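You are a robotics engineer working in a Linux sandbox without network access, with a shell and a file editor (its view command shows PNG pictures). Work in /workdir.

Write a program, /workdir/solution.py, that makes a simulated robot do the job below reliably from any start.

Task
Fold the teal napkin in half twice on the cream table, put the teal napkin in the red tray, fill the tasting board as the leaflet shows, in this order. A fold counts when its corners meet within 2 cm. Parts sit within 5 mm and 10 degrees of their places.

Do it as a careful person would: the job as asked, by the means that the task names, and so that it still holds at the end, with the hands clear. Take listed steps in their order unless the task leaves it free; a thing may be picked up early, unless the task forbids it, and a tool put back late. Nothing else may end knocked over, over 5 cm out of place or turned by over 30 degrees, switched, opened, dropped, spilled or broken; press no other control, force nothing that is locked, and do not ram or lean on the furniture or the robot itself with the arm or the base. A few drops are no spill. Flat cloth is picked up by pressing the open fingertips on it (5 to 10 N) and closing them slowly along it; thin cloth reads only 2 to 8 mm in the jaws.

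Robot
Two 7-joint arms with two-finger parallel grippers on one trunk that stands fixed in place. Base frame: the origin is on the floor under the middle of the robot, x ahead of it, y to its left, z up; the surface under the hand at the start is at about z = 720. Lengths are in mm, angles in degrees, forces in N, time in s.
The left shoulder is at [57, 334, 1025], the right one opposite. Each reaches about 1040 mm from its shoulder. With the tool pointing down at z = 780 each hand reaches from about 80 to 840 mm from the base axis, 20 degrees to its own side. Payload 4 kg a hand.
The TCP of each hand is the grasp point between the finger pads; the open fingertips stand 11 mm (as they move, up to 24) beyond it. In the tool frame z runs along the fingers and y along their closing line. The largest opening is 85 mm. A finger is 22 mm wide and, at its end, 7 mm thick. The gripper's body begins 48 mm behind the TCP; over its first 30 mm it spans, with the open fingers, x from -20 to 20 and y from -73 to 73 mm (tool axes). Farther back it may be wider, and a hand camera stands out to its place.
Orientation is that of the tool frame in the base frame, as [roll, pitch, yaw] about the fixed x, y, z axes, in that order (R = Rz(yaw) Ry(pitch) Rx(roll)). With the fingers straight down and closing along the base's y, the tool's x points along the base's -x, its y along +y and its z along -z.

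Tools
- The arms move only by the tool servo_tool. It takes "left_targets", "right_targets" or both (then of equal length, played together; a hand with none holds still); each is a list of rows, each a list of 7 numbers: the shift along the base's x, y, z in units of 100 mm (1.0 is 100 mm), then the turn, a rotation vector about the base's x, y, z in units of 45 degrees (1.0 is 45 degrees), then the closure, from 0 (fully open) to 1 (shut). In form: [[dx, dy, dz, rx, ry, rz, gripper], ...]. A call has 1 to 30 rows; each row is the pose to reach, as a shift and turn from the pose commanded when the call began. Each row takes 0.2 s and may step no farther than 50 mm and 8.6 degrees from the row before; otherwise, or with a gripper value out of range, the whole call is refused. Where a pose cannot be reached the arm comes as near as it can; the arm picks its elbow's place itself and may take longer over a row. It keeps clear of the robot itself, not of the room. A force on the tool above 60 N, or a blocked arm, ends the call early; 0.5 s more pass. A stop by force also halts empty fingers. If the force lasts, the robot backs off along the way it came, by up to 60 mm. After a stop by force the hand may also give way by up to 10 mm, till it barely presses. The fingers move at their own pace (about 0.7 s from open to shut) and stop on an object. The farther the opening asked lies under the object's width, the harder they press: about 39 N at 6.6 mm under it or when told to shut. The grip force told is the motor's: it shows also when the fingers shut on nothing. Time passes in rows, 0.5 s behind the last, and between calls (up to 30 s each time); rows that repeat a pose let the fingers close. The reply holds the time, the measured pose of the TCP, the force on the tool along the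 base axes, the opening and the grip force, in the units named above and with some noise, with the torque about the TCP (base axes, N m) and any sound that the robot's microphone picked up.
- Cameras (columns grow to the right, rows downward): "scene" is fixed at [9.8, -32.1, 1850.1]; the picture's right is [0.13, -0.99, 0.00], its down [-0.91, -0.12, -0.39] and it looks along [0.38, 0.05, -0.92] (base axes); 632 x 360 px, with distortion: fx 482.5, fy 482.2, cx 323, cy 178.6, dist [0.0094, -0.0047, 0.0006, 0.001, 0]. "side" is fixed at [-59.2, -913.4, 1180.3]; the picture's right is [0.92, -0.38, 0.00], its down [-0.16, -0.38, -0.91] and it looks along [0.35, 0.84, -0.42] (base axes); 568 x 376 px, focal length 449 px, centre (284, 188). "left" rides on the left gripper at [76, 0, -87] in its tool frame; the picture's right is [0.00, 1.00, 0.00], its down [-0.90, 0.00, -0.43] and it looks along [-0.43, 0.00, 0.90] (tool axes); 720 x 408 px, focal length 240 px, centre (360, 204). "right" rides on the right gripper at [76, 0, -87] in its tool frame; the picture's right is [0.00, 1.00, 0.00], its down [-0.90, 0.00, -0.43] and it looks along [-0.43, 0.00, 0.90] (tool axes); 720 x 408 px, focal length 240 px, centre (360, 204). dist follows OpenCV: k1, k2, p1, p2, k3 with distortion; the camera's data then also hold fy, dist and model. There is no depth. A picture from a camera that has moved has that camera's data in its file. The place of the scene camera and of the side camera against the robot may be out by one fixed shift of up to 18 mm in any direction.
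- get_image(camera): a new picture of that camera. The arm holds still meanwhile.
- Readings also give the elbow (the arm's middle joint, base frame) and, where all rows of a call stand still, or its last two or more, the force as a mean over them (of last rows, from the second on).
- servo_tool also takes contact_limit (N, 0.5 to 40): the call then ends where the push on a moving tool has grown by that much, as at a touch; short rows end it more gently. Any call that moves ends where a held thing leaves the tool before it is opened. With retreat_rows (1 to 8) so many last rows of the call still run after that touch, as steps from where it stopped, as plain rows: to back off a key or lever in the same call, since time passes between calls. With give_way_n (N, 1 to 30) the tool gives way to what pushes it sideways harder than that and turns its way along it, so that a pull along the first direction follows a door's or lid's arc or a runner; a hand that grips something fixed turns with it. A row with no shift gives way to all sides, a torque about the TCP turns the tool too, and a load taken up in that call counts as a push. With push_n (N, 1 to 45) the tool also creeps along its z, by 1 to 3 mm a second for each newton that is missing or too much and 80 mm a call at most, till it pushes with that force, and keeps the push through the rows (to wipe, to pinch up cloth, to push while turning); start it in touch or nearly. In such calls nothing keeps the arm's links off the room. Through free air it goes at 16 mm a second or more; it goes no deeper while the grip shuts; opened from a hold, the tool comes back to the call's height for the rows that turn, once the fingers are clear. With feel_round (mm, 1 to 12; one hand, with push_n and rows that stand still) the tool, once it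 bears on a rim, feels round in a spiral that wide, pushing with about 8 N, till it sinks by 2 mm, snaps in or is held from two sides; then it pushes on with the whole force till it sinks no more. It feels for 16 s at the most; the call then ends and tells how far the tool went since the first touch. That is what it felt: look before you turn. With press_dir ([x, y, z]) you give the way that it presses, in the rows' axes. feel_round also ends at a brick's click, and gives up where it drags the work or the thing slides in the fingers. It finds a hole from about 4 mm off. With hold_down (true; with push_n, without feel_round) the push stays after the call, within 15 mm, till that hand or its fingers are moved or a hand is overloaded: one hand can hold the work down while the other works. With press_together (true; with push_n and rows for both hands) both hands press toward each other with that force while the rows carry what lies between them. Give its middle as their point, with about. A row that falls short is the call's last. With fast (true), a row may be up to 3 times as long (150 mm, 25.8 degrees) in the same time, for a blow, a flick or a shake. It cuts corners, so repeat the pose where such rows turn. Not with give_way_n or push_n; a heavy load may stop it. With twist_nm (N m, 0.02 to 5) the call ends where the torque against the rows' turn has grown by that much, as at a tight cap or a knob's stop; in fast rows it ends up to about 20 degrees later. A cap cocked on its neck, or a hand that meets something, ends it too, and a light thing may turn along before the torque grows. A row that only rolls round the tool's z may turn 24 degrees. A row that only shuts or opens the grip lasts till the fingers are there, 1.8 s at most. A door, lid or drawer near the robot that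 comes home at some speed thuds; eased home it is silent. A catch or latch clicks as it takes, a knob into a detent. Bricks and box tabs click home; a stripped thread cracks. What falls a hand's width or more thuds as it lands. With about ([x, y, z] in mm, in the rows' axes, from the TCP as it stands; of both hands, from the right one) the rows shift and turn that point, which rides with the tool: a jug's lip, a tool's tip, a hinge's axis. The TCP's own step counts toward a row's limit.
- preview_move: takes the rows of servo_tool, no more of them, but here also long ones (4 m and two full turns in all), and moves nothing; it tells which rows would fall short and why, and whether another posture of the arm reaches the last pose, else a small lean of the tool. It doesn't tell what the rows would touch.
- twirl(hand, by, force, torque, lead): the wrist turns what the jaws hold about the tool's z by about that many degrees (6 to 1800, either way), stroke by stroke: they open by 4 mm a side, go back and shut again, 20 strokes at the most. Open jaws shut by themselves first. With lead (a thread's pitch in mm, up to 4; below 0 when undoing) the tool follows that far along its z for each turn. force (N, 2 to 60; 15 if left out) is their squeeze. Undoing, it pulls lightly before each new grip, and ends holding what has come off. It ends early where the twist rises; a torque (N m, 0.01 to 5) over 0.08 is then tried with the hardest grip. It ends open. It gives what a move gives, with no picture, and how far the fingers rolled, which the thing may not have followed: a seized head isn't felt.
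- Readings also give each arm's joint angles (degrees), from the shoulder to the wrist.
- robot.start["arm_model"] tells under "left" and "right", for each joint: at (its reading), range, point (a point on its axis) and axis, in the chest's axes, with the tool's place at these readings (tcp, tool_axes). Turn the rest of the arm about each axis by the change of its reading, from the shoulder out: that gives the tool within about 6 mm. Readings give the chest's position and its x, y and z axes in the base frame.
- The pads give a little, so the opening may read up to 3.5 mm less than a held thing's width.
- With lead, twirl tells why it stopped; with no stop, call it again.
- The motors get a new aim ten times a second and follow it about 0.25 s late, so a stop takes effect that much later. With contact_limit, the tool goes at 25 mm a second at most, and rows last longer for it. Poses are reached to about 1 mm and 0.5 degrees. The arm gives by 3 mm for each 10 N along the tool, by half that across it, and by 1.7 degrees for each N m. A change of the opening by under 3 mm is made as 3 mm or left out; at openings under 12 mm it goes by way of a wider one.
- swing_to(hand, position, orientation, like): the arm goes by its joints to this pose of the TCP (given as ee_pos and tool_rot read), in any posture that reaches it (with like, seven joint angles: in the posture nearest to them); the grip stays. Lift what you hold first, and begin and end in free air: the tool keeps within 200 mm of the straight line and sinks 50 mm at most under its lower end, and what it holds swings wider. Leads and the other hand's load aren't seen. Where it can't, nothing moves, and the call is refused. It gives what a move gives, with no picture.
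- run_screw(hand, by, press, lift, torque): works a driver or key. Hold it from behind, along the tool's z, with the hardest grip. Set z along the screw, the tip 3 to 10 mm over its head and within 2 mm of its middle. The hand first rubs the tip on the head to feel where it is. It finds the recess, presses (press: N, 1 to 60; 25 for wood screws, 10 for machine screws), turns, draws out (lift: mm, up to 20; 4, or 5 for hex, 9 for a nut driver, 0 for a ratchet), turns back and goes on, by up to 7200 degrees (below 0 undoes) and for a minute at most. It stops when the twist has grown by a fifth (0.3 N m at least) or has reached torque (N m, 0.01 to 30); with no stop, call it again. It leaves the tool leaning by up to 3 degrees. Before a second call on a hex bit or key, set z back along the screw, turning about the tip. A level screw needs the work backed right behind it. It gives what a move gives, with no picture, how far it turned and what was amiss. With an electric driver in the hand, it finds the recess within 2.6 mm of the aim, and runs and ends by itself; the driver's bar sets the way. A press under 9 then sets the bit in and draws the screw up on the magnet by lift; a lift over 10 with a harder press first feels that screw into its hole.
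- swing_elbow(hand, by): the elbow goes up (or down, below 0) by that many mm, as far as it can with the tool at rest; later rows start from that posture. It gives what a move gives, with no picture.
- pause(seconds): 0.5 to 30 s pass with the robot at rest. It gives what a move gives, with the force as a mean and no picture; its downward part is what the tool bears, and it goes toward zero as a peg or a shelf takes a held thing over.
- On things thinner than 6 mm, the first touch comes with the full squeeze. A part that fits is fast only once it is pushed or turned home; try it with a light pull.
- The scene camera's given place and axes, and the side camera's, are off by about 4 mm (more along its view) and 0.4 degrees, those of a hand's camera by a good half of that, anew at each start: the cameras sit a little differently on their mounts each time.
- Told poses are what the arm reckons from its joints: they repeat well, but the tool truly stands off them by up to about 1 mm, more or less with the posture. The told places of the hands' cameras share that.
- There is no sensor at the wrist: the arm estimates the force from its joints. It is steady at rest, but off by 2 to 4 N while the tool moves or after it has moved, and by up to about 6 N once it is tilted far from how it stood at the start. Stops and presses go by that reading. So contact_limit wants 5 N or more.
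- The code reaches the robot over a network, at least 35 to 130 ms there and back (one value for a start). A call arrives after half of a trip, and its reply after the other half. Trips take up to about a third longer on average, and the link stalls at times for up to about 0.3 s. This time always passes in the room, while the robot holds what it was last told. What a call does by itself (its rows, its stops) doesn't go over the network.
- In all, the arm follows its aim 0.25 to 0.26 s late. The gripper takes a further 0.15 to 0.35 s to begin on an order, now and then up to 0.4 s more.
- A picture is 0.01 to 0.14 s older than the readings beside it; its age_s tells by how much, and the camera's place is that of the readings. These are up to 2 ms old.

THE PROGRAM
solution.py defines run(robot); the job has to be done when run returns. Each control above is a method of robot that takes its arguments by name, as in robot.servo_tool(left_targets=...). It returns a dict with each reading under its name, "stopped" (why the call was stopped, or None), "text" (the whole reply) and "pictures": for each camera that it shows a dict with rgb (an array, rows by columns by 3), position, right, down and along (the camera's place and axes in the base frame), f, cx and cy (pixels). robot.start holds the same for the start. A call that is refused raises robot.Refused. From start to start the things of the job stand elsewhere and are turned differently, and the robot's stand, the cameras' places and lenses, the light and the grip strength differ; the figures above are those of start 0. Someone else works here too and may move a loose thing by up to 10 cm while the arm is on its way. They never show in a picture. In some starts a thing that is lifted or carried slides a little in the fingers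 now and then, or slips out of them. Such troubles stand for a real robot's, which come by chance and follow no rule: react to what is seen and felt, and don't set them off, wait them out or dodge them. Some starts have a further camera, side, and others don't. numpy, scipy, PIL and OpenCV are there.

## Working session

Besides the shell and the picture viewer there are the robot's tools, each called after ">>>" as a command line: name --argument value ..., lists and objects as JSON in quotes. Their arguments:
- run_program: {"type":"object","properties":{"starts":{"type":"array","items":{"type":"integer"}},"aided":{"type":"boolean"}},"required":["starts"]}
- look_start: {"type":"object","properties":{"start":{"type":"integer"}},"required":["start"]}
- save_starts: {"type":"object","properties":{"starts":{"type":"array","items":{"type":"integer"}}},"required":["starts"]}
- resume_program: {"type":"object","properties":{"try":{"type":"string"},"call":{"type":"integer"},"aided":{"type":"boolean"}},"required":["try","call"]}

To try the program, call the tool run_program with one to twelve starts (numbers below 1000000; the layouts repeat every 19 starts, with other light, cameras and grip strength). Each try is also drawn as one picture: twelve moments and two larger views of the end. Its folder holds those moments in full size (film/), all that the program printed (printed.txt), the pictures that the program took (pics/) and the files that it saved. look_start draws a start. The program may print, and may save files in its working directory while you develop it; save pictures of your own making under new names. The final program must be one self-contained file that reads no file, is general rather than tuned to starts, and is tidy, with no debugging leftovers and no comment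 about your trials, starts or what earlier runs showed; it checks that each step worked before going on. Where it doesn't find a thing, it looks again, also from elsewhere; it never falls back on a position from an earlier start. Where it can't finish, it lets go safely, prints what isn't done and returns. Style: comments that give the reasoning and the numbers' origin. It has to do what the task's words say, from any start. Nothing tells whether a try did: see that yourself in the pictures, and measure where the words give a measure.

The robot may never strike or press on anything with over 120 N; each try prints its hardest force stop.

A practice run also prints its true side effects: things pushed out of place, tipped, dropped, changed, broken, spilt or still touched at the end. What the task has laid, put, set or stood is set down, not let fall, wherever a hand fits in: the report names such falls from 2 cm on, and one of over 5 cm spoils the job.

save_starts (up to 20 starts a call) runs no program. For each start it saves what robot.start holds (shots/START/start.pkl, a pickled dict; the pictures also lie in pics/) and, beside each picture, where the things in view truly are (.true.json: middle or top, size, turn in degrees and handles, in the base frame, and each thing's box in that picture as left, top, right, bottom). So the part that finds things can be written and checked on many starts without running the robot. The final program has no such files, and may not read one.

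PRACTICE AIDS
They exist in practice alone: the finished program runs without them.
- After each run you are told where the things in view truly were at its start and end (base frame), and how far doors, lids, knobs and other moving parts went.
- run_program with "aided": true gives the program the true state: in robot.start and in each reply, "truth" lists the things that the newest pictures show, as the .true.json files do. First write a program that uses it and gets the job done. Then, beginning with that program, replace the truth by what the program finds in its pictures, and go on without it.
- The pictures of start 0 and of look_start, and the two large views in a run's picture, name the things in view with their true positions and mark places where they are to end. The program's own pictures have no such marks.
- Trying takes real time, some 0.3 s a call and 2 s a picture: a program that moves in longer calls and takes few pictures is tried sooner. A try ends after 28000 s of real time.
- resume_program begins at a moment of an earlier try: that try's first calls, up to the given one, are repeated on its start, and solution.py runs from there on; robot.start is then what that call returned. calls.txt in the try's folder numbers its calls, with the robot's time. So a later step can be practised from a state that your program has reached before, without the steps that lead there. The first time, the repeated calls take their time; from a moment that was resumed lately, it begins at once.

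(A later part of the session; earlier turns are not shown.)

```bash
cd /workdir && cat src/a_motion.py src/b_room.py
```

```text
from collections import namedtuple
from functools import cached_property, partial

import cv2
import numpy as np
from scipy import ndimage, optimize
from scipy.spatial.transform import Rotation

HANDS = ("left", "right")
OTHER = {"left": "right", "right": "left"}
UP = np.array([0.0, 0.0, 1.0])
FULL_OPEN = 85.0
HAND_CAMERA = np.array([76.0, 0.0, -87.0])   # in the tool's axes


class GiveUp(Exception):
    """A step that cannot be finished; the message says why."""


class Setback(GiveUp):
    """A step that went wrong, but may work when it is tried afresh."""


# ---------------------------------------------------------------- geometry

def unit(v):
    v = np.asarray(v, float)
    return v / max(np.linalg.norm(v), 1e-9)


def norm(v):
    return float(np.linalg.norm(v))


def heading(degrees):
    return np.array([np.cos(np.radians(degrees)), np.sin(np.radians(degrees))])


def bearing(v):
    return float(np.degrees(np.arctan2(v[1], v[0])))


def perp(v):
    return np.array([-v[1], v[0]])


def wrap(angle, period=360.0):
    return (angle + period / 2) % period - period / 2


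def at(xy, z):
    return np.array([xy[0], xy[1], z], float)


def tip_reach(opening):
    """How far the fingertips stand beyond the TCP: 11 mm open, 24 mm shut, on the arc of a 57 mm link."""
    return np.sqrt(57.15 ** 2 - (opening / 2 - 5.5) ** 2) - 32.55


# ------------------------------------------------------------------ motion

class Pose:
    """A hand's aim: TCP, yaw about the vertical, lean and jaw opening.

    At yaw 0 the fingers point down and close along y, and the hand camera looks along +x. The yaw is not wrapped,
    since the last joint is not endless. `lean` is the level direction in which the fingers point, times the
    degrees by which they do so.
    """

    def __init__(self, p, yaw, lean=(0.0, 0.0), opening=FULL_OPEN):
        self.p, self.yaw, self.opening = np.array(p, float), float(yaw), float(opening)
        self.lean = np.array(lean, float)

    def but(self, **changes):
        return Pose(**{**vars(self), **changes})

    def shifted(self, by):
        return self.but(p=self.p + by)

    def turned(self, by):
        """Turned about the vertical, so that what the hand holds upright stays so."""
        return self.but(yaw=self.yaw + by, lean=norm(self.lean) * heading(bearing(self.lean) + by))

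    def towards(self, other, t):
        return Pose(**{k: v + t * (getattr(other, k) - v) for k, v in vars(self).items()})

    @property
    def axes(self):
        tilt = Rotation.from_rotvec([self.lean[1], -self.lean[0], 0.0], degrees=True)
        return (tilt * Rotation.from_euler("z", self.yaw, degrees=True)).as_matrix() @ np.diag([-1.0, 1.0, -1.0])


class Arms:
    """The robot's tools in terms of absolute poses."""

    SHOULDER = {"left": np.array([57.0, 334.0, 1025.0]), "right": np.array([57.0, -334.0, 1025.0])}
    UPPER_ARM, FOREARM, WRIST_BACK = 421.0, 314.0, 310.0   # from the arm model; the last runs from the wrist joint to the TCP
    WRIST_RANGE = (280.0, 715.0)   # shoulder to wrist joint: 260 mm folded up and 734 mm stretched, less margins

    def __init__(self, robot):
        self.robot, self.reply = robot, robot.start
        self.yaw, self.opening = {}, {}
        self.lens = {hand: np.zeros(3) for hand in HANDS}   # how far each camera sits off its told place, in its axes
        for hand in HANDS:
            self.unwrap_yaw(hand)
            self.opening[hand] = min(self.width(hand), FULL_OPEN) if self.squeeze(hand) < 10 else 0.0

    def width(self, hand):
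        return self.reply[hand + "_grip_width"]

    def squeeze(self, hand):
        return self.reply[hand + "_finger_force"]

    def force(self, hand):
        return np.array(self.reply.get(hand + "_mean force", self.reply[hand + "_wrist_force"]), float)

    def pose(self, hand):
        """The measured pose, with the opening that was last asked for."""
        axes = Rotation.from_euler("xyz", self.reply[hand + "_tool_rot"], degrees=True).as_matrix()
        lean = unit(axes[:2, 2]) * np.degrees(np.arccos(np.clip(-axes[2, 2], -1, 1)))
        turn = Pose(np.zeros(3), 0.0, lean).axes.T @ axes
        yaw = self.yaw[hand] + wrap(-bearing(turn[:2, 0]) - self.yaw[hand])
        return Pose(self.reply[hand + "_ee_pos"], yaw, lean, self.opening[hand])

    def overreach(self, hand, pose):
        """The vector by which the wrist would have to lie beyond its range."""
        arm = pose.p - self.WRIST_BACK * pose.axes[:, 2] - self.SHOULDER[hand]
        return unit(arm) * (norm(arm) - np.clip(norm(arm), *self.WRIST_RANGE))

    def wrist_bend(self, hand, pose):
        """The angle between the forearm and the tool when the elbow is up."""
        arm = pose.p - self.WRIST_BACK * pose.axes[:, 2] - self.SHOULDER[hand]
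        way, length = unit(arm), np.clip(norm(arm), *self.WRIST_RANGE)
        along = (length ** 2 + self.FOREARM ** 2 - self.UPPER_ARM ** 2) / (2 * length * self.FOREARM)
        forearm = along * way + np.sqrt(1 - along ** 2) * unit(way * way[2] - UP)
        return float(np.degrees(np.arccos(forearm @ pose.axes[:, 2])))

    def reaches(self, hand, pose):
        return not self.overreach(hand, pose).any() and self.wrist_bend(hand, pose) < 110   # that joint ends at 117

    def middle_yaw(self, hand, place):
        """The yaw at which the last joint is in the middle of its range: the camera then faces the shoulder."""
        return bearing(place[:2] - self.SHOULDER[hand][:2]) + (180.0 if hand == "left" else -180.0)

    def unwrap_yaw(self, hand):
        joint = self.reply[hand + "_joint angles"][6]
        middle = self.middle_yaw(hand, np.array(self.reply[hand + "_ee_pos"]))
        self.yaw[hand] = middle - joint if hand == "left" else middle + joint

    def allowed_yaw(self, hand, place, yaw, period=360.0, near=None):
        """Of the yaws that equal `yaw` up to `period`, the one nearest to `near` that the last joint has room for."""
        middle = self.middle_yaw(hand, place)
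        near = self.yaw[hand] if near is None else near
        options = middle + wrap(yaw - middle, period) + period * np.arange(-180 // period - 1, 180 // period + 2)
        return float(min(options, key=lambda y: abs(y - near) + 100 * max(abs(y - middle) - 160, 0)))

    def call(self, tool, **arguments):
        try:
            self.reply = getattr(self.robot, tool)(**arguments)
        except self.robot.Refused as why:
            raise Setback(f"the robot refused a move: {why}") from None
        return self.reply

    def picture(self, hand):
        return View(self.robot.get_image(camera=hand)["pictures"][hand], self.width(hand), self.lens[hand])

    def play(self, rows, **options):
        """Plays one pose per row for each hand in `rows`; returns why it was stopped, or None."""
        base = {hand: self.pose(hand) for hand in rows}
        count = len(next(iter(rows.values())))
        first = 0
        while first < count:
            # A call takes 30 rows, and its turns must stay under half a revolution to be unambiguous.
            last = first + 1
            while last < min(first + 30, count) and all(abs(rows[h][last].yaw - base[h].yaw) < 150 for h in rows):
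                last += 1
            targets = {}
            for hand, poses in rows.items():
                targets[hand + "_targets"] = [self._row(base[hand], pose) for pose in poses[first:last]]
                base[hand] = poses[last - 1]
                self.yaw[hand], self.opening[hand] = base[hand].yaw, base[hand].opening
            stopped = self.call("servo_tool", **targets, **options)["stopped"]
            if stopped:
                return stopped
            if not options and any(norm(self.pose(hand).p - base[hand].p) > 12 for hand in rows):
                return "the arm fell short of its aim"
            first = last
        return None

    @staticmethod
    def _row(base, pose):
        turn = Rotation.from_matrix(pose.axes @ base.axes.T).as_rotvec(degrees=True)
        closure = np.clip(1 - pose.opening / FULL_OPEN, 0, 1)
        return [float(v) for v in (*(pose.p - base.p) / 100, *turn / 45, closure)]

    def move(self, ways, step=40.0, rest=0, **options):
        """Moves each hand in `ways` through its poses in straight lines, `step` mm a row, then rests some rows."""
        ways = {hand: way if isinstance(way, list) else [way] for hand, way in ways.items()}
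        now = {hand: self.pose(hand) for hand in ways}
        rows = {hand: [] for hand in ways}
        for goals in zip(*ways.values()):
            goals = dict(zip(ways, goals))
            count = 1
            for hand, goal in goals.items():
                turn = np.hypot(goal.yaw - now[hand].yaw, norm(goal.lean - now[hand].lean))
                count = max(count, int(np.ceil(norm(goal.p - now[hand].p) / step)), int(np.ceil(turn / 7.5)))
            for hand, goal in goals.items():
                rows[hand] += [now[hand].towards(goal, (i + 1) / count) for i in range(count)]
            now = goals
        return self.play({hand: poses + poses[-1:] * rest for hand, poses in rows.items()}, **options)


# ------------------------------------------------------------------ vision

# Each colour's middle and spread in `tint`, as red less green, blue less green, and green.
COLOURS = {
    "table": ((0.0, -0.02, -0.1), (0.05, 0.07, 0.6)),
    "white": ((-0.04, 0.17, -0.1), (0.06, 0.1, 0.5)),
    "wood": ((0.26, -0.24, -0.6), (0.14, 0.15, 0.9)),
    "red": ((0.9, 0.07, -0.9), (0.33, 0.25, 0.9)),
    "vanilla": ((0.0, -0.06, 0.0), (0.05, 0.09, 0.4)),
    "strawberry": ((0.3, 0.19, -0.25), (0.17, 0.1, 0.5)),
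    "chocolate": ((0.24, -0.03, -1.05), (0.15, 0.1, 0.5)),
    "number": ((0.45, -0.65, -0.4), (0.22, 0.35, 0.6)),
    "wafer": ((0.2, -0.4, -0.5), (0.15, 0.22, 1.0)),
    "spoon": ((-0.8, 0.12, -0.3), (0.45, 0.3, 0.9)),
}


class View:
    """A picture with its camera: goes between pixels and places in the base frame."""

    def __init__(self, picture, opening=None, shift=(0.0, 0.0, 0.0)):
        self.rgb, self.opening, self.shades = np.asarray(picture["rgb"], np.uint8), opening, {}
        self.axes = np.array([picture["right"], picture["down"], picture["along"]], float)
        self.position = np.array(picture["position"], float) + shift @ self.axes
        self.matrix = np.array([[picture["f"], 0, picture["cx"]],
                                [0, picture.get("fy", picture["f"]), picture["cy"]], [0, 0, 1]], float)
        # cx and cy count from the picture's corner, array indices from the middle of the first pixel.
        self.matrix[:2, 2] -= 0.5
        self.dist = np.array(picture.get("dist", np.zeros(5)), float)

    def pixels(self, points):
        local = (np.asarray(points, float) - self.position) @ self.axes.T
        depth = np.maximum(local[..., 2], 1e-3)
        x, y = np.clip(local[..., 0] / depth, -3, 3), np.clip(local[..., 1] / depth, -3, 3)
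        k1, k2, p1, p2, k3 = self.dist
        r2 = x * x + y * y
        radial = 1 + r2 * (k1 + r2 * (k2 + r2 * k3))
        x, y = x * radial + 2 * p1 * x * y + p2 * (r2 + 2 * x * x), y * radial + p1 * (r2 + 2 * y * y) + 2 * p2 * x * y
        return np.stack([self.matrix[0, 2] + self.matrix[0, 0] * x, self.matrix[1, 2] + self.matrix[1, 1] * y], -1)

    def rays(self, pixels):
        pixels = np.asarray(pixels, float)
        flat = cv2.undistortPoints(pixels.reshape(-1, 1, 2), self.matrix, self.dist).reshape(pixels.shape)
        return np.concatenate([flat, np.ones_like(flat[..., :1])], -1) @ self.axes

    def on_plane(self, pixels, z):
        """The x and y at which the pixels' rays meet the level plane at height z."""
        rays = self.rays(pixels)
        return self.position[:2] + rays[..., :2] * ((z - self.position[2]) / np.minimum(rays[..., 2:], -1e-3))

    def sample(self, points, image=None):
        """The picture (or an image of its size) at an array of places; 0 outside it."""
        where = self.pixels(points).astype(np.float32)
        return cv2.remap(self.rgb if image is None else image, where[..., 0], where[..., 1], cv2.INTER_LINEAR)

    @cached_property
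    def clear(self):
        """1 where the picture shows the room, 0 where a hand camera sees its own fingers."""
        rows, columns = np.indices(self.rgb.shape[:2])
        if self.opening is None:
            return np.ones(rows.shape, np.float32)
        # The fingertips are 120 mm from the lens, so 2 px to the mm; their links slope away down the picture.
        aside = np.abs(columns - self.matrix[0, 2]) - self.opening
        tips = 222 + 15 * (self.opening / FULL_OPEN) ** 3
        fingers = (aside > -10) & (rows > tips + 0.5 * np.maximum(aside - 45, 0))
        return (~fingers & (rows < 365)).astype(np.float32)

    @cached_property
    def logs(self):
        """Log of red, green and blue: differences of these do not change with the brightness."""
        return np.log(cv2.GaussianBlur(self.rgb.astype(np.float32), (0, 0), 0.7) + 8)

    @cached_property
    def tint(self):
        """`logs` less those of the table, which takes out the light's and the camera's colour cast."""
        logs = self.logs[::6, ::6]
        places = self.on_plane(6.0 * np.moveaxis(np.indices(logs.shape[:2])[::-1], 0, -1), TABLE)
        red, blue = logs[..., 0] - logs[..., 1], logs[..., 2] - logs[..., 1]
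        cream = (self.clear[::6, ::6] > 0) & (logs[..., 1] > np.log(70)) & (np.abs(red - 0.08) < 0.2) & (blue > -0.55)
        cream &= (np.abs(places[..., 0] - 540) < 270) & (np.abs(places[..., 1]) < 550)
        return self.logs - (np.median(logs[cream], axis=0) if cream.sum() > 30 else np.float32([5.25, 5.2, 5.0]))

    @cached_property
    def teal(self):
        """About 0.85 on teal things and 0.25 in their sheen; 0.1 on grey ones, 0 on the table."""
        return self.tint @ np.array([-1, 0.5, 0.5], np.float32)

    def shade(self, name):
        """How well, from 0 to 1, each pixel fits a colour, an "edge" or a small "dark" spot, or does "not"."""
        if name not in self.shades:
            green = self.tint[..., 1]
            if name.startswith("not "):
                fit = 1 - self.shade(name[4:])
            elif name == "dark":
                disc = cv2.getStructuringElement(cv2.MORPH_ELLIPSE, (25, 25))
                fit = cv2.morphologyEx(green, cv2.MORPH_BLACKHAT, disc) / 0.5 - 0.2
            elif name == "edge":
                smooth = cv2.GaussianBlur(self.tint, (0, 0), 1.0)
                fit = cv2.morphologyEx(smooth, cv2.MORPH_GRADIENT, np.ones((3, 3))).max(-1) / 0.09 - 0.35
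            else:
                middle, spread = np.float32(COLOURS[name])
                colour = np.stack([self.tint[..., 0] - green, self.tint[..., 2] - green, green], -1)
                fit = 2 - np.sum(((colour - middle) / spread) ** 2, axis=-1)
            self.shades[name] = np.clip(fit, 0, 1) * self.clear
        return self.shades[name]

    def hole(self, mouth, radius, within=6.0):
        """Where the dark hole lies that is expected at the place `mouth`; None if there is none."""
        steps = np.arange(-within - radius - 3, within + radius + 3.1, 0.2)
        patch = mouth + np.stack(np.meshgrid(steps, steps, [0.0], indexing="ij"), -1)[:, :, 0]
        light, clear = self.sample(patch, self.logs[..., 0]), self.sample(patch, self.clear)
        reach = round((radius + 2.5) / 0.2)
        distance = 0.2 * np.hypot(*np.mgrid[-reach:reach + 1, -reach:reach + 1])
        inside, around = distance < radius, (distance >= radius) & (distance < radius + 2.5)
        # One side of a hole's wall is lit. Cutting off the deepest black keeps the other side from pulling the fit over.
        light = np.maximum(light, np.percentile(light, 60) - 0.6)
        contrast = cv2.matchTemplate(light, np.float32(around / around.sum() - inside / inside.sum()), cv2.TM_CCORR)
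        contrast[cv2.matchTemplate(clear, np.float32(inside / inside.sum()), cv2.TM_CCORR) < 0.99] = 0
        best = np.unravel_index(np.argmax(contrast), contrast.shape)
        found = patch[best[0] + reach, best[1] + reach]
        dbg.contrast = contrast.max()  #D
        return found if contrast.max() > 0.15 and norm(found - mouth) < within else None

    def peg_end(self, foot, radius):
        """Where a held peg ends that is expected to end at the place `foot`, before bare table; None if nowhere."""
        # Cast on the level of its end, the peg is a band that runs away from the camera.
        towards, steps = unit((self.position - foot)[:2]), np.arange(-18, 18, 0.2)
        patch = foot[:2] + steps[:, None, None] * towards + steps[None, :, None] * perp(towards)
        tint = self.sample(np.dstack([patch, np.full(patch.shape[:2], foot[2])]), self.tint)
        hue = tint[..., ::2] - tint[..., 1:2]
        band = (np.linalg.norm(hue - np.median(hue, axis=(0, 1)), axis=-1) > 0.15) & (np.abs(steps) < 9)
        last = np.argmax(0.2 * band.sum(1) < 2.6)
        if last < 10:
            return None
        end = band[max(last - 35, 0):last].sum(0)
        dbg.band = 0.2 * end.sum() / 35  #D
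        return at(foot[:2] + (steps[last] - radius) * towards + (end @ steps) / end.sum() * perp(towards), foot[2])

    def covered_by(self, box, slanted=False):
        """The pixels that a box takes up; a slanted one is a wedge that rises along its first axis."""
        foot = box.corners()
        points = [at(p, TABLE) for p in foot] + [at(p, TABLE + box.height) for p in (foot[1:3] if slanted else foot)]
        points = np.array([a + t * (b - a) for a in points for b in points for t in np.linspace(0, 0.5, 6)])
        points = points[(points - self.position) @ self.axes[2] > 20]
        mask = np.zeros(self.rgb.shape[:2], np.uint8)
        if len(points) > 2:
            cv2.fillConvexPoly(mask, cv2.convexHull(self.pixels(points).astype(np.int32)), 1)
        return mask > 0


# -------------------------------------------------------------------- room

TABLE = 720.0        # height of the table top
TIP = 24.0           # fingertips beyond the TCP at openings under 40 mm
FLAVOURS = ("vanilla", "strawberry", "chocolate")   # the leaflet's order, from left to right


class Box:
    """An upright prism on the table: a turned rectangle, its outline grown by `radius`, `height` mm tall."""

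    def __init__(self, centre, yaw, size, height, radius=0.0):
        self.centre, self.yaw, self.size = np.array(centre[:2], float), float(yaw), np.array(size, float)
        self.height, self.radius = height, radius

    @property
    def axes(self):
        return np.array([heading(self.yaw), heading(self.yaw + 90)])

    def place(self, local):
        return self.centre + np.asarray(local, float) @ self.axes

    def local(self, xy):
        return (np.asarray(xy, float)[..., :2] - self.centre) @ self.axes.T

    def corners(self):
        return self.place(np.array([[-1, -1], [1, -1], [1, 1], [-1, 1]]) * self.size / 2)

    def distance(self, points):
        """From places (x, y) to the footprint, below 0 inside it; from places (x, y, z) to the solid."""
        points = np.asarray(points, float)
        over = np.abs(self.local(points)) - self.size / 2
        flat = np.linalg.norm(np.maximum(over, 0), axis=-1) + np.minimum(over.max(-1), 0) - self.radius
        if points.shape[-1] == 2:
            return flat
        above = points[..., 2] - TABLE - self.height
        return np.where(above > 0, np.hypot(np.maximum(flat, 0), above), np.maximum(flat, above))


def hand_balls(pose):
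    """Balls (centres, radii) that enclose a hand, with its camera and wrist."""
    half, reach = pose.opening / 2, tip_reach(pose.opening)
    balls = [(0, 0, z, 48) for z in (-100, -150, -200, -250, -310)]
    balls += [(76, 0, -87, 27), (55, 25, -195, 36), (55, -25, -195, 36), (-55, 0, -140, 25)]
    for side in (1, -1):
        balls += [(x, side * (half + 3.5), reach - z, 5) for x in (-6, 6) for z in (5, 15, 25)]
        balls += [(0, side * (half + 12), reach - 45, 15), (0, side * (0.5 * half + 33), reach - 65, 17),
                  (0, side * (0.2 * half + 46), -68, 20)]
    balls = np.array(balls, float)
    return pose.p + balls[:, :3] @ pose.axes.T, balls[:, 3]


def hands_gap(one, other):
    (p, r), (q, s) = hand_balls(one), hand_balls(other)
    return float(np.min(np.linalg.norm(p[:, None] - q, axis=2) - r[:, None] - s))


class Room:
    """What is known to stand on the table."""

    def __init__(self):
        self.table = None
        self.things = {}            # name: Box
        self.slots = dict(SLOTS)    # the pegs that are still in the rack

    @property
    def near_edge(self):
        """The x of the table's edge on the robot's side."""
        return self.table.corners()[0, 0]

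    def solids(self, without=()):
        solids = []
        for name, box in self.things.items():
            if name == "leaflet":
                # It leans back, so it is taken as a flight of steps.
                for i in range(8):
                    step = Box(box.place([box.size[0] * i / 16, 0]), box.yaw, box.size * [1 - i / 8, 1], 0)
                    step.height = box.height * (i + 1) / 8
                    solids.append(step)
            elif name not in without:
                solids.append(box)
        return solids

    def gap(self, points, without=()):
        return np.min([np.full(np.shape(points)[:-1], 999.0)] + [box.distance(points) for box in self.solids(without)], axis=0)

    def hand_gap(self, pose, without=()):
        centres, radii = hand_balls(pose)
        wall = self.table.corners()[1, 0] - centres[:, 0]
        return float(np.min(np.minimum(self.gap(centres, without), wall) - radii))


class Job:
    """The arms, the room, and the moves that need both."""

    def __init__(self, arms, room):
        self.arms, self.room = arms, room
        self.loads = {}   # for a hand that carries a part: how far that hangs below the TCP, and its radius

    def leaning(self, hand, point, beyond, yaw, opening, level=False):
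        """The pose that has `point` on its axis, `beyond` mm past the TCP, and leans only as far as reach needs.

        With `level` it leans about the closing line alone, so that both fingertips stay equally high.
        """
        way = unit(self.arms.overreach(hand, Pose(point + beyond * UP, yaw))[:2])
        if level:
            way = heading(yaw) * np.sign(heading(yaw) @ way)
        for degrees in range(0, 46, 3):
            pose = Pose(point, yaw, way * degrees, opening)
            pose.p = point - beyond * pose.axes[:, 2]
            if self.arms.reaches(hand, pose):
                break
        return pose

    def fingertips_at(self, hand, point, yaw, opening, level=False):
        return self.leaning(hand, point, TIP, yaw, opening, level)

    def in_reach(self, hand, pose):
        """The pose, leaning about its fingertips if the arm could not reach it otherwise."""
        if self.arms.reaches(hand, pose):
            return pose
        return self.fingertips_at(hand, pose.p + TIP * pose.axes[:, 2], pose.yaw, pose.opening)

    def camera_over(self, hand, xy, height, yaw):
        """A pose whose camera is `height` above the table and has xy in the middle of what the fingers leave free."""
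        # The camera is 76 mm to the side of the TCP and 87 mm above it; that middle is 9 degrees off the tool's axis.
        return self.leaning(hand, at(xy + (76 - 0.15 * height) * heading(yaw), TABLE), height - 87, yaw, FULL_OPEN)

    def gap(self, hand, pose, without=()):
        """A pose's clearance from the room and, less a margin, from the other hand."""
        return min(self.room.hand_gap(pose, without), hands_gap(pose, self.arms.pose(OTHER[hand])) - 20)

    def route(self, hand, goal, without=()):
        """The way up, across and down to `goal`, high enough for the hand and for its load."""
        now, (below, load_radius) = self.arms.pose(hand), self.loads.get(hand, (0.0, 0.0))
        if hand in self.loads:
            goal = goal.but(opening=now.opening)
        start, end = now.but(p=at(now.p, 0), opening=goal.opening), goal.but(p=at(goal.p, 0))
        way = [start.towards(end, t) for t in np.linspace(0, 1, 25)]
        centres, radii = map(np.concatenate, zip(*map(hand_balls, way)))
        centres = np.concatenate([centres, [pose.p - below * UP for pose in way]])
        radii = np.concatenate([radii, np.full(len(way), load_radius)])
        height = max(now.p[2], goal.p[2])
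        while height < 1080 and np.min(self.room.gap(centres + height * UP, without) - radii) < 15:
            height += 10
        start, end = (pose.shifted(height * UP) for pose in (start, end))
        if hand not in self.loads:
            start, end = (pose if self.arms.wrist_bend(hand, pose) < 105 else pose.but(lean=(0, 0)) for pose in (start, end))
        return [pose.shifted(-self.arms.overreach(hand, pose)) for pose in (start, end)] + [goal]

    def travel(self, hand, goal, without=()):
        """Goes to `goal`; if the other hand is idle and near the way, that one is parked first."""
        start, end, goal = self.route(hand, goal, without)
        other = self.arms.pose(OTHER[hand])
        if OTHER[hand] not in self.loads and other.opening > 30 and other.p[2] > TABLE + 120:
            if min(hands_gap(pose, other) for pose in (start.towards(end, 0.5), end, goal)) < 70:
                self.park(OTHER[hand])
        self.go({hand: [start, end, goal]}, step=32 if hand in self.loads else 45)

    def go(self, ways, **options):
        stopped = self.arms.move(ways, **options)
        if stopped:
            raise Setback(stopped)

    @staticmethod
    def retry(action, recover, times=3):
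        for attempt in range(times):
            try:
                if attempt:
                    recover()
                return action()
            except Setback as why:
                dbg.log('SETBACK', why)  #D
                reason = str(why)
        raise GiveUp(reason)

    def lift(self, hand):
        """Takes a hand straight up, out of whatever it was at; unless it has a load, it opens a little first."""
        now = self.arms.pose(hand)
        if hand not in self.loads:
            now.opening = min(max(self.arms.width(hand) + 15, now.opening), FULL_OPEN)
            self.arms.move({hand: now}, rest=2)
        if now.p[2] < TABLE + 180:
            self.arms.move({hand: now.shifted(70 * UP)}, step=20)

    def straighten(self, hand):
        """Brings an arm that is in free air to its usual posture, with the elbow up."""
        side = 1 if hand == "left" else -1
        self.arms.call("swing_to", hand=hand, position=[340, side * 400 - 70, 1050], orientation=[180, 0, -90 * side],
                       like=[0, 20, -10, 90, 5, 70, 80])
        self.arms.unwrap_yaw(hand)

    def view(self, hand, xy, height, yaw):
        self.travel(hand, self.camera_over(hand, xy, height, yaw))
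        return self.arms.picture(hand)

    def park(self, hand):
        """Takes a hand up and to its own side, out of the other arm's way and of its camera's view."""
        side = 1 if hand == "left" else -1
        goal = Pose([340, side * 400 - 70, 1050], side * 90)
        if norm(self.arms.pose(hand).p - goal.p) > 20 and self.arms.move({hand: self.route(hand, goal)}, step=45):
            self.lift(hand)
            self.straighten(hand)
```

```bash
cd /workdir && cat src/d_outline.py src/e_cloth.py src/f_tray.py src/h_run.py
```

```text
# ------------------------------------------------------------------ napkin

SIDE = 310.0          # the napkin's edge
STAND = (150.0, 740.0)   # x and z of the front edge of the robot's own stand
PINCH_FORCE = 8.0     # within the 5 to 10 N that pick cloth up
PINCH_OPENING = 46.0  # flat cloth needs this much room between the fingers to buckle into a ridge
HEM_DEPTH = 15.0      # pinch this far in from a hem: half a finger's width and 4 mm
FREE_CORNER = (33.0, PINCH_OPENING)   # depth along the bisector and opening at which both fingertips stand on cloth
HEAP_CORNER = (18.0, 34.0)            # the same for a corner of the heap, where other layers begin close behind it
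LAYER = 0.7           # what each thickness of cloth adds to the reading of the shut jaws


class Corner:
    """A convex corner of an outline: its legs' directions and straight lengths, and by how much its tip is missing."""

    def __init__(self, p, legs, lengths, blunt=0.0):
        self.p, self.legs, self.lengths, self.blunt = p, legs, lengths, blunt
        self.inward = unit(legs[0] + legs[1])
        self.angle = float(np.degrees(np.arccos(np.clip(legs[0] @ legs[1], -1, 1))))

    def misses(self, xy):
        """By how many degrees the better leg misses a place."""
        way = unit(xy[:2] - self.p)
        return float(np.degrees(np.arccos(np.clip(max(leg @ way for leg in self.legs), -1, 1))))


class Outline:
    """The napkin as seen from above in one picture, taken as lying at height z."""

    def __init__(self, view, room, z=TABLE + 1):
        self.corners, self.points, self.area, self.whole = [], np.zeros((0, 2)), 0.0, False
        seen = view.clear > 0
        if "rack" in room.things:   # the spoons are teal too, and so are their pictures on the leaflet
            seen &= ~view.covered_by(room.things["rack"]) & ~view.covered_by(room.things["leaflet"], slanted=True)
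        # Traced at three times the picture's size, the edge is good to a fraction of a pixel.
        teal = np.where(seen, view.teal - 0.15 * (view.logs[..., 1] < np.log(55)), 0)   # black is noisy
        large = cv2.resize(teal.astype(np.float32), None, fx=3, fy=3, interpolation=cv2.INTER_LINEAR)
        mask = cv2.morphologyEx((large > 0.24).astype(np.uint8), cv2.MORPH_OPEN, np.ones((5, 5)))
        mask = cv2.morphologyEx(mask, cv2.MORPH_CLOSE, np.ones((5, 5)))
        contour = max(cv2.findContours(mask, cv2.RETR_EXTERNAL, cv2.CHAIN_APPROX_NONE)[0], key=cv2.contourArea, default=None)
        if contour is None or cv2.contourArea(contour) < 9 * 250:
            return
        pixels = (contour[:, 0] - 1) / 3
        places = ndimage.gaussian_filter1d(view.on_plane(pixels, z), 1.5, axis=0, mode="wrap")
        # At a spacing of 1 mm an index is a length.
        run = np.concatenate([[0], np.cumsum(np.linalg.norm(np.diff(places, axis=0), axis=1))])
        along = np.arange(0, min(run[-1], 4000))
        self.points = np.stack([np.interp(along, run, places[:, k]) for k in (0, 1)], 1)
        inside = ndimage.binary_erosion(seen, iterations=3)[tuple(np.round(pixels[:, ::-1]).astype(int).T)]
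        self.real = np.interp(along, run, inside) > 0.99   # False where the view ends rather than the napkin
        moments = cv2.moments(self.points.astype(np.float32))
        self.area, self.whole = moments["m00"], bool(self.real.all())
        self.centre = np.array([moments["m10"], moments["m01"]]) / self.area
        self.corners = self._find_corners(20, 4)
        # Where a tip is curled up, the corner shows only in the longer straight hems that lead to it.
        for corner in self._find_corners(50, 18):
            near = [c for c in self.corners if norm(c.p - corner.p) < 30]
            if corner.angle < 108 and min(corner.lengths) > 65 and all(c.angle > 105 for c in near):
                self.corners = [c for c in self.corners if c not in near] + [corner]

    def _find_corners(self, leg, skip):
        """The corners between legs of at least that length, which are taken to begin `skip` mm from the tip."""
        points, count, corners = self.points, len(self.points), []
        back, ahead = np.roll(points, leg, 0) - points, np.roll(points, -leg, 0) - points
        winding = np.sign(np.sum(points[:, 0] * np.roll(points[:, 1], -1) - points[:, 1] * np.roll(points[:, 0], -1)))
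        cross = winding * (ahead[:, 0] * back[:, 1] - ahead[:, 1] * back[:, 0])
        angle = np.degrees(np.arctan2(cross, np.sum(ahead * back, 1))) % 360
        lowest = ndimage.minimum_filter1d(angle + 1e-6 * np.arange(count), leg + 1, mode="wrap")
        for i in np.flatnonzero((angle < 140) & (angle + 1e-6 * np.arange(count) <= lowest)):
            if not self.real[np.arange(i - leg, i + leg) % count].all():
                continue
            lines, lengths = [], []
            for way in (1, -1):
                run = points[(i + way * np.arange(min(330, count // 2))) % count]
                length = leg
                while length + 5 < len(run) and self.line(run[skip:length + 5])[2] < 1.8 + length / 70:
                    length += 5
                lines.append(self.line(run[skip:min(length, skip + 41)]))
                lengths.append(norm(run[min(length, len(run) - 1)] - run[0]))
            (p, u, _), (q, v, _) = lines
            crossing = p + u * ((q - p) @ perp(v)) / (u @ perp(v)) if abs(u @ perp(v)) > 0.2 else points[i]
            place = crossing if norm(crossing - points[i]) < skip + 4 else points[i]
            corners.append(Corner(place, (u, v), lengths, float(np.linalg.norm(points - place, axis=1).min())))
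        return corners

    @staticmethod
    def line(run):
        """Middle, direction and largest deviation of the line through a run of points."""
        middle = run.mean(0)
        way = np.linalg.svd(run - middle, full_matrices=False)[2][0]
        way = way * np.sign(way @ (run[-1] - run[0]))
        return middle, way, float(np.abs((run - middle) @ perp(way)).max())

    def corner_near(self, xy, within):
        near = [c for c in self.corners if norm(c.p - xy) < within]
        return min(near, key=lambda c: norm(c.p - xy) + 0.2 * abs(c.angle - 90), default=None)

    def corner_like(self, corner, within):
        """The corner that another view showed, even if the cloth has been drawn or turned a little since."""
        near = [c for c in self.corners if norm(c.p - corner.p) < (within if c.inward @ corner.inward > 0.75 else 25)]
        return min(near, key=lambda c: norm(c.p - corner.p) + 0.5 * abs(c.angle - corner.angle) - 0.3 * min(*c.lengths, 50), default=None)

    def rectangle(self):
        """The smallest rectangle round the outline."""
        centre, size, yaw = cv2.minAreaRect(self.points.astype(np.float32))
        return Box(centre, yaw, size, 0)

    def square(self, yaw):
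        """If the napkin lies flat, its corners: near right, far right, far left, near left as seen along `yaw`."""
        box = self.rectangle()
        box = Box(box.centre, yaw + wrap(box.yaw - yaw, 90), (SIDE, SIDE), 0)
        corners = [self.corner_near(p, 32) for p in box.corners()]
        if None in corners or not self.whole or self.area < 0.87 * SIDE ** 2:
            return None
        sides = [norm(a.p - b.p) for a, b in zip(corners, corners[1:] + corners[:1])]
        return corners if min(sides) > SIDE - 30 and max(c.angle for c in corners) < 108 else None

    def edge_towards(self, inside, way):
        """Where the ray from a place inside the outline leaves it."""
        offsets = self.points - inside
        on_ray = offsets[(np.abs(offsets @ perp(way)) < 6) & (offsets @ way > 0)]
        return inside + way * np.median(on_ray @ way)


class Cloth:
    """Looks at the napkin, pinches it, and trails it over the table."""

    def __init__(self, job, centre):
        self.job, self.arms, self.room = job, job.arms, job.room
        self.centre = centre   # where the napkin was last seen or laid
        self.body = {}         # for each grip: the bearing in which the cloth leaves it, less the hand's yaw
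        self.grip = {}         # for each grip on a corner: its depth and opening

    def outline(self, hand, z=TABLE + 1):
        return Outline(self.arms.picture(hand), self.room, z)

    def look(self, height=480.0, yaw=-90.0, z=TABLE + 1):
        """The whole outline, from the right hand's camera."""
        self.job.park("left")
        for attempt in range(4):
            outline = Outline(self.job.view("right", self.centre, height + 50 * attempt, yaw), self.room, z)
            if outline.area:
                moved, self.centre = norm(outline.centre - self.centre), outline.centre
                if outline.whole and (moved < 60 or attempt):
                    break
        if not outline.area:
            raise GiveUp("the napkin is not to be seen")
        dbg.cloth('look', outline)  #D
        return outline

    def pinch_pose(self, hand, xy, ridge, opening=PINCH_OPENING, turn=0.0):
        """The hand's pose for a ridge at xy along the bearing `ridge`, with room to turn by `turn` afterwards.

        It leans, about the closing line, only where it could not reach or would come too near to something.
        """
        options = []
        for half in (0, 180):
            yaw = self.arms.allowed_yaw(hand, xy, ridge + half)
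            strain = max(abs(yaw + t - self.arms.middle_yaw(hand, xy)) for t in (0, turn))
            for lean in range(-36, 37, 3):
                pose = Pose(at(xy, TABLE + 11 * np.sin(np.radians(abs(lean)))), yaw, lean * heading(yaw), opening)
                pose.p -= tip_reach(opening) * pose.axes[:, 2]
                if self.arms.reaches(hand, pose) and self.job.gap(hand, pose) > 2:
                    cost = max(strain - 120, 0) + 3 * max(12 - self.job.gap(hand, pose), 0) + abs(lean)
                    options.append((cost + 0.03 * abs(yaw - self.arms.yaw[hand]), pose))
        if not options:
            raise Setback("no hand can get at the napkin there")
        return min(options, key=lambda option: option[0])[1]

    def touch(self, hand, pose):
        """Sets the fingertips down on the cloth; gives the pose in which they bear on it."""
        self.job.go({hand: pose.shifted(9 * UP)}, step=30)
        self.arms.move({hand: pose.shifted(-8 * UP)}, step=4, contact_limit=5)
        return self.arms.pose(hand)

    def press(self, rows, force=PINCH_FORCE):
        self.arms.play(rows, push_n=force, press_dir=[0, 0, -1])

    def tighten(self, hands, layers, force=PINCH_FORCE):
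        """Jaws that have stopped on a wad stay weak; it unrolls when they ease off and shut again."""
        arms = self.arms
        for ease in (6, 10, 14):
            loose = [hand for hand in hands if arms.width(hand) > 2 * LAYER * layers + 1.2 or arms.squeeze(hand) < 12]
            if loose:
                dbg.log('    wad', dbg.ws())  #D
                self.press({hand: [arms.pose(hand).but(opening=o) for o in (arms.width(hand) + ease, 0)] for hand in loose}, force)
                dbg.log('    again', dbg.ws())  #D

    def pinch(self, hand, pose, body, layers=2, force=PINCH_FORCE):
        """Presses the open fingertips on the cloth and shuts them slowly along it; tells whether they hold a ridge."""
        now = self.touch(hand, pose)
        self.press({hand: [now.but(opening=pose.opening * part) for part in (1, 0.85, 0.7, 0.5, 0.3, 0.15, 0, 0)]}, force)
        self.tighten([hand], layers, force)
        self.job.go({hand: self.arms.pose(hand).shifted(6 * UP)}, step=3)
        self.body[hand] = body - pose.yaw
        dbg.log('  pinch', hand, now.p, round(now.yaw), now.lean.round(), 'op', pose.opening, 'w', self.arms.width(hand), self.arms.squeeze(hand))  #D
        if self.arms.width(hand) > 1.05:   # two layers read 1.5 to 2 mm; less is only a fringe
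            return True
        self.job.go({hand: [self.arms.pose(hand).but(opening=pose.opening), pose.shifted(40 * UP)]}, step=15)
        return False

    def pinch_at(self, hand, pose, body):
        """Pinches at a place on a hem, a little deeper in and wider each time that it fails."""
        for attempt in range(3):
            if self.pinch(hand, pose.shifted(at(3 * attempt * heading(body), 0)).but(opening=pose.opening + 5 * attempt), body):
                return
        raise Setback("the fingers shut on no cloth")

    def pinch_layers(self, grips, layers):
        """Pinches flat layers with one hand or with both at once, which raises one straight ridge between them."""
        arms, todo = self.arms, dict(grips)
        for attempt in range(3):
            self.job.go({hand: [pose.shifted(9 * UP), pose.shifted(3 * UP)] for hand, pose in todo.items()}, step=30)
            self.press({hand: [arms.pose(hand).but(opening=pose.opening * min(part, 1)) for part in np.linspace(4 / 3, 0, 13)]
                        for hand, pose in todo.items()})
            dbg.log('  pinched', dbg.ws())  #D
            self.tighten(todo, layers)
            todo = {hand: pose.but(opening=min(pose.opening + 7, FULL_OPEN)) for hand, pose in todo.items()
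                    if arms.width(hand) < 2 * LAYER * min(layers, 2) - 0.55}
            if not todo:
                return
            self.press({hand: [arms.pose(hand).but(opening=o) for o in np.linspace(12, pose.opening - 9, 5)] for hand, pose in todo.items()})
            self.job.go({hand: arms.pose(hand).shifted(14 * UP) for hand in todo})
        raise Setback("the fingers do not get all layers of the napkin")

    def take_corner(self, hand, corner, grip=FREE_CORNER, turn=0.0, single=False):
        """Finds a corner again from close by and pinches a ridge along its bisector, which leaves no crease in a hem.

        With `single` it wants the upper layer alone: the less room between the fingers, the fewer layers rise.
        """
        depth, opening = grip
        for attempt in range(3):
            pose = self.pinch_pose(hand, corner.p + depth * corner.inward, bearing(corner.inward), opening, turn)
            self.job.travel(hand, pose.shifted(100 * UP))
            corner = self.outline(hand).corner_like(corner, 70)
            if corner is None:
                raise Setback("the napkin's corner is no longer where it was")
            body, self.grip[hand] = bearing(corner.inward), (depth, opening)
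            pose = self.pinch_pose(hand, corner.p + depth * corner.inward, body, opening, turn)
            if not self.pinch(hand, pose, body):
                depth, opening = depth + 12, opening + 10
            elif single and attempt < 2 and self.arms.width(hand) > 2 * LAYER + 1.1:
                self.iron(hand, pose, opening + 4)
                depth, opening = max(depth - 8, 16), opening - 8
            else:
                return
        raise Setback("the fingers shut on no cloth")

    def iron(self, hand, pose, opening=PINCH_OPENING + 14):
        """A pinch in reverse: opening under pressure, the fingertips draw a ridge or a crease flat."""
        now = self.touch(hand, pose.but(opening=0.0))
        self.press({hand: [now.but(opening=opening * part) for part in (0, 0.2, 0.4, 0.6, 0.8, 1, 1, 1)]})
        now = self.arms.pose(hand)
        self.job.go({hand: [now.shifted(10 * UP), now.shifted(50 * UP)]}, step=14)

    def uncurl(self, hand, corner):
        """Strokes a curled tip outwards and presses it flat; it is met near its end, or the whole cloth would slide."""
        pose = self.pinch_pose(hand, corner.p + 7 * corner.inward, bearing(corner.inward) + 90, 0.0)
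        self.job.travel(hand, pose.shifted(at(30 * corner.inward, 40)))
        self.job.go({hand: [pose.shifted(at(30 * corner.inward, 10)), pose.shifted(at(9 * corner.inward, 8))]}, step=12)
        self.arms.move({hand: [pose.shifted(2 * UP), pose.shifted(-8 * UP)]}, step=4, contact_limit=5)
        self.job.go({hand: pose.shifted(40 * UP)}, step=20)

    def holds(self, hand):
        """Empty jaws shut to nothing."""
        return self.arms.opening[hand] < 1 and self.arms.width(hand) > 0.45

    def tips(self, hand):
        pose = self.arms.pose(hand)
        return pose.p + TIP * pose.axes[:, 2]

    def carry(self, ways, **options):
        stopped = self.arms.move(ways, **options)
        if stopped or not all(self.holds(hand) for hand in ways):
            raise Setback(stopped or "the napkin slipped from the fingers")

    def held_at(self, hand, point, body):
        """The pose with the fingertips at `point` and the cloth leaving them along the bearing `body`."""
        middle = self.arms.middle_yaw(hand, point)
        yaw = np.clip(self.arms.allowed_yaw(hand, point, body - self.body[hand]), middle - 155, middle + 155)
        return self.job.fingertips_at(hand, point, yaw, 0.0)

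    def over_table(self, longest, shortest, low):
        """A course for `trail` that lays cloth of a length between the two given down on the table.

        The lower end first brushes the table over a shallow ramp, which turns it backwards; then the hands sink a
        little less than they advance, which keeps the cloth taut.
        """
        run = 15 + 1.1 * (shortest - 46 - low)
        return [(run + 2 * (longest - shortest + 48), longest + 8), (run, shortest - 40), (15, low + 6), (0, low)]

    def over_edge(self, length, x, low):
        """A course for `trail` that dips the cloth beyond the table's near edge and draws it over that edge up to x.

        The table is too slippery to turn back a tip that touches down pointing forwards, but the edge always does.
        """
        edge = self.room.near_edge
        dip = x - max(edge - 40, (edge + STAND[0]) / 2)
        return [(dip, length + STAND[1] - TABLE + 20), (dip, length - 75), (x - edge - 45, 85), (15, low + 12), (0, low)]

    def trail(self, ends, way, course):
        """Lifts the napkin until it hangs free, then lays it down behind hands that go along `way`.

        `ends` holds each hand's last pose; `course` lists how far back from there, and how high, the fingertips are.
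        """
        arms, hands = self.arms, list(ends)
        last = {hand: pose.p + TIP * pose.axes[:, 2] for hand, pose in ends.items()}

        def pose(hand, point, like):
            return self.job.in_reach(hand, like.but(p=point - TIP * like.axes[:, 2]))

        def on_course(hand, back, height):
            return pose(hand, at(last[hand][:2] - back * way, max(TABLE + height, last[hand][2])), ends[hand].but(lean=upright[hand]))

        # Up over the cloth's own middle, so that it sweeps nothing; then across, two hands swinging round each other.
        upright = {hand: end.lean * (abs(unit(end.lean) @ way) < 0.5) for hand, end in ends.items()}
        now = {hand: self.tips(hand) for hand in hands}
        first = {hand: last[hand][:2] - course[0][0] * way for hand in hands}
        here, there = (np.mean([points[hand][:2] for hand in hands], axis=0) for points in (now, first))
        over, top = (here + self.centre) / 2, TABLE + course[0][1] + 20
        ways = {}
        for hand in hands:
            start, arm, final = arms.pose(hand), now[hand][:2] - here, first[hand] - there
            ways[hand] = [start.shifted(25 * UP), pose(hand, at(over + arm, max(top, now[hand][2] + 25)), start)]
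            for t in (1 / 3, 2 / 3, 1):
                side = heading(bearing(arm) + t * wrap(bearing(final) - bearing(arm))) * (norm(arm) + t * (norm(final) - norm(arm)))
                like = start.towards(ends[hand].but(lean=upright[hand]), t)
                ways[hand].append(pose(hand, at(over + t * (there - over) + side, top), like))
        self.carry({hand: poses[:1] for hand, poses in ways.items()}, step=10)
        self.carry({hand: poses[1:] for hand, poses in ways.items()}, step=30, rest=4)
        dbg.truth('hang', 'scene')  #D
        # Reach may ask for another lean halfway along a leg than at its ends.
        points = [np.array(a) + t * (np.array(b) - a) for a, b in zip(course, course[1:]) for t in (0, 0.5)]
        self.carry({hand: [on_course(hand, *point) for point in points] + [ends[hand]] for hand in hands}, step=22)
        self.centre = np.mean([point[:2] for point in last.values()], axis=0) - way * course[0][1] / 2

    def let_go(self, wipes):
        """Opens the fingers and wipes each pair away by its vector, which lays the ridge over instead of hooking it."""
        now = {hand: self.arms.pose(hand).but(opening=40.0) for hand in wipes}
        self.arms.move(now, rest=2)
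        self.arms.move({hand: [pose.shifted(at(wipes[hand], 0)), pose.shifted(at(1.2 * wipes[hand], 70))]
                        for hand, pose in now.items()}, step=14)

    def floor(self, xy):
        """The lowest height at which opening fingertips stay clear of what stands at xy."""
        return max([TABLE + 6] + [TABLE + box.height + 8 for box in self.room.solids() if box.distance(np.array(xy[:2])) < 40])

    def put_down(self, over):
        """Lets go of whatever the hands still hold; if it hangs, they first lay it down by the place `over`."""
        holding = [hand for hand in HANDS if self.holds(hand)]
        for hand in set(HANDS) - set(holding):
            if self.arms.opening[hand] < 30:
                self.let_go({hand: np.zeros(2)})
            self.job.park(hand)
        if holding:
            now = {hand: self.tips(hand) for hand in holding}
            if max(point[2] for point in now.values()) > TABLE + 70:
                shift, ways = over - np.mean(list(now.values()), axis=0)[:2], {}
                for hand, point in now.items():
                    end, yaw = point[:2] + shift, self.arms.pose(hand).yaw
                    ways[hand] = [self.job.fingertips_at(hand, p, yaw, 0.0)
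                                  for p in (point + 30 * UP, at(end, point[2] + 30), at(end, self.floor(end) + 25))]
                self.arms.move(ways, step=25)
                self.centre = over
            self.let_go({hand: np.zeros(2) for hand in holding})


class Tray:
    """Slides the tray out of the napkin's way and back again, with the right hand."""

    def __init__(self, job, scout):
        self.job, self.arms, self.room, self.scout = job, job.arms, job.room, scout
        self.moved = np.zeros(2)

    def look(self):
        self.job.park("left")
        return self.scout.confirm("tray", self.job.view("right", self.room.things["tray"].centre, 330, -90))

    def slide(self, by, napkin):
        """Shuts the fingers on the middle of a wall that is handy and far from the napkin, and draws the tray along."""
        tray, options = self.look(), []
        for k in range(4):
            out = heading(tray.yaw + 90 * k)
            place = tray.centre + 112 * out
            yaw = self.arms.allowed_yaw("right", place, bearing(out) + 90, 180)
            pose = self.job.fingertips_at("right", at(place, TABLE + 8), yaw, 30.0)
            cost = 3 * norm(pose.lean) + max(190 - norm(place - napkin), 0) + 0.05 * norm(place - self.arms.SHOULDER["right"][:2])
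            options.append((cost + 100 * (not self.arms.reaches("right", pose.shifted(at(by, 0)))), pose))
        pose = min(options, key=lambda option: option[0])[1]
        self.job.travel("right", pose.shifted(30 * UP))
        self.job.go({"right": pose}, step=6, contact_limit=10)
        self.job.go({"right": pose.but(opening=0.0)}, rest=3)
        self.arms.move({"right": pose.but(opening=0.0).shifted(at(by, 0))}, step=25)
        now = self.arms.pose("right").but(opening=30.0)
        tray.centre, self.moved = tray.centre + (now.p - pose.p)[:2], self.moved + (now.p - pose.p)[:2]
        self.arms.move({"right": now}, rest=2)
        self.job.go({"right": now.shifted(70 * UP)})
        self.look()

    def slide_to(self, moved, napkin):
        def action():
            if norm(moved - self.moved) > 15:
                self.slide(moved - self.moved, napkin)
        self.job.retry(action, self.recover)

    def recover(self):
        self.job.lift("right")
        self.scout.search("tray")

    def clear_away(self, area, napkin):
        """Takes the shortest shift that leaves 45 mm round an area and keeps the tray on the table."""
        shifts = lattice(np.arange(-150, 151, 10), np.arange(-350, 1, 10), [0])[:, :2]
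        rim = self.room.things["tray"].place(frames((230, 230), [0], 0, 9)[:, :2] * 1.02)
        rims, lengths = rim + shifts[:, None], np.linalg.norm(shifts, axis=1)
        overhang = np.maximum(self.room.table.distance(rims).max(1) - max(self.room.table.distance(rim).max(), -20), 0)
        self.slide_to(shifts[np.argmin(lengths + 10 * np.maximum(45 - area.distance(rims).min(1), 0) + 30 * overhang)], napkin)


# --------------------------------------------------------------------- job

def run(robot):
    job = Job(Arms(robot), Room())
    scout = Scout(job)
    tray, parts, undone = Tray(job, scout), Parts(job, scout), []

    def attempt(what, action):
        try:
            action()
            dbg.log('DONE', what, job.arms.reply['clock'], dbg.now())  #D
            return True
        except GiveUp as why:
            undone.append(f"{what}: {why}")
            dbg.log('GIVEUP', undone[-1])  #D
            return False

    def make_room():
        napkin.centre = scout.survey().centre
        napkin.choose_spot()
        tray.clear_away(napkin.work_area(), napkin.centre)

    def set_tasters_aside():
        try:
            parts.clear_away(napkin.spot)
        finally:
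            parts.put_back()

    napkin = Napkin(job, None)
    if attempt("the whole job", make_room):
        if dbg.var('napkin', 1):  #D
         attempt("clearing the table", set_tasters_aside)
         if attempt("folding the napkin", napkin.fold_twice):
            attempt("putting the napkin in the tray", lambda: job.retry(lambda: napkin.into_tray(tray.look()), tray.recover))
        attempt("putting the tray back", lambda: tray.slide_to(np.zeros(2), napkin.centre))
        if dbg.var('board', 1):  #D
         attempt("filling the board", lambda: undone.extend(parts.fill()))
        for hand in HANDS:
            attempt(f"clearing the {hand} hand", lambda: job.park(hand))
    dbg.truth('END', 'scene')  #D
    print("Not done: " + "; ".join(undone) if undone else "The job is done.")
```

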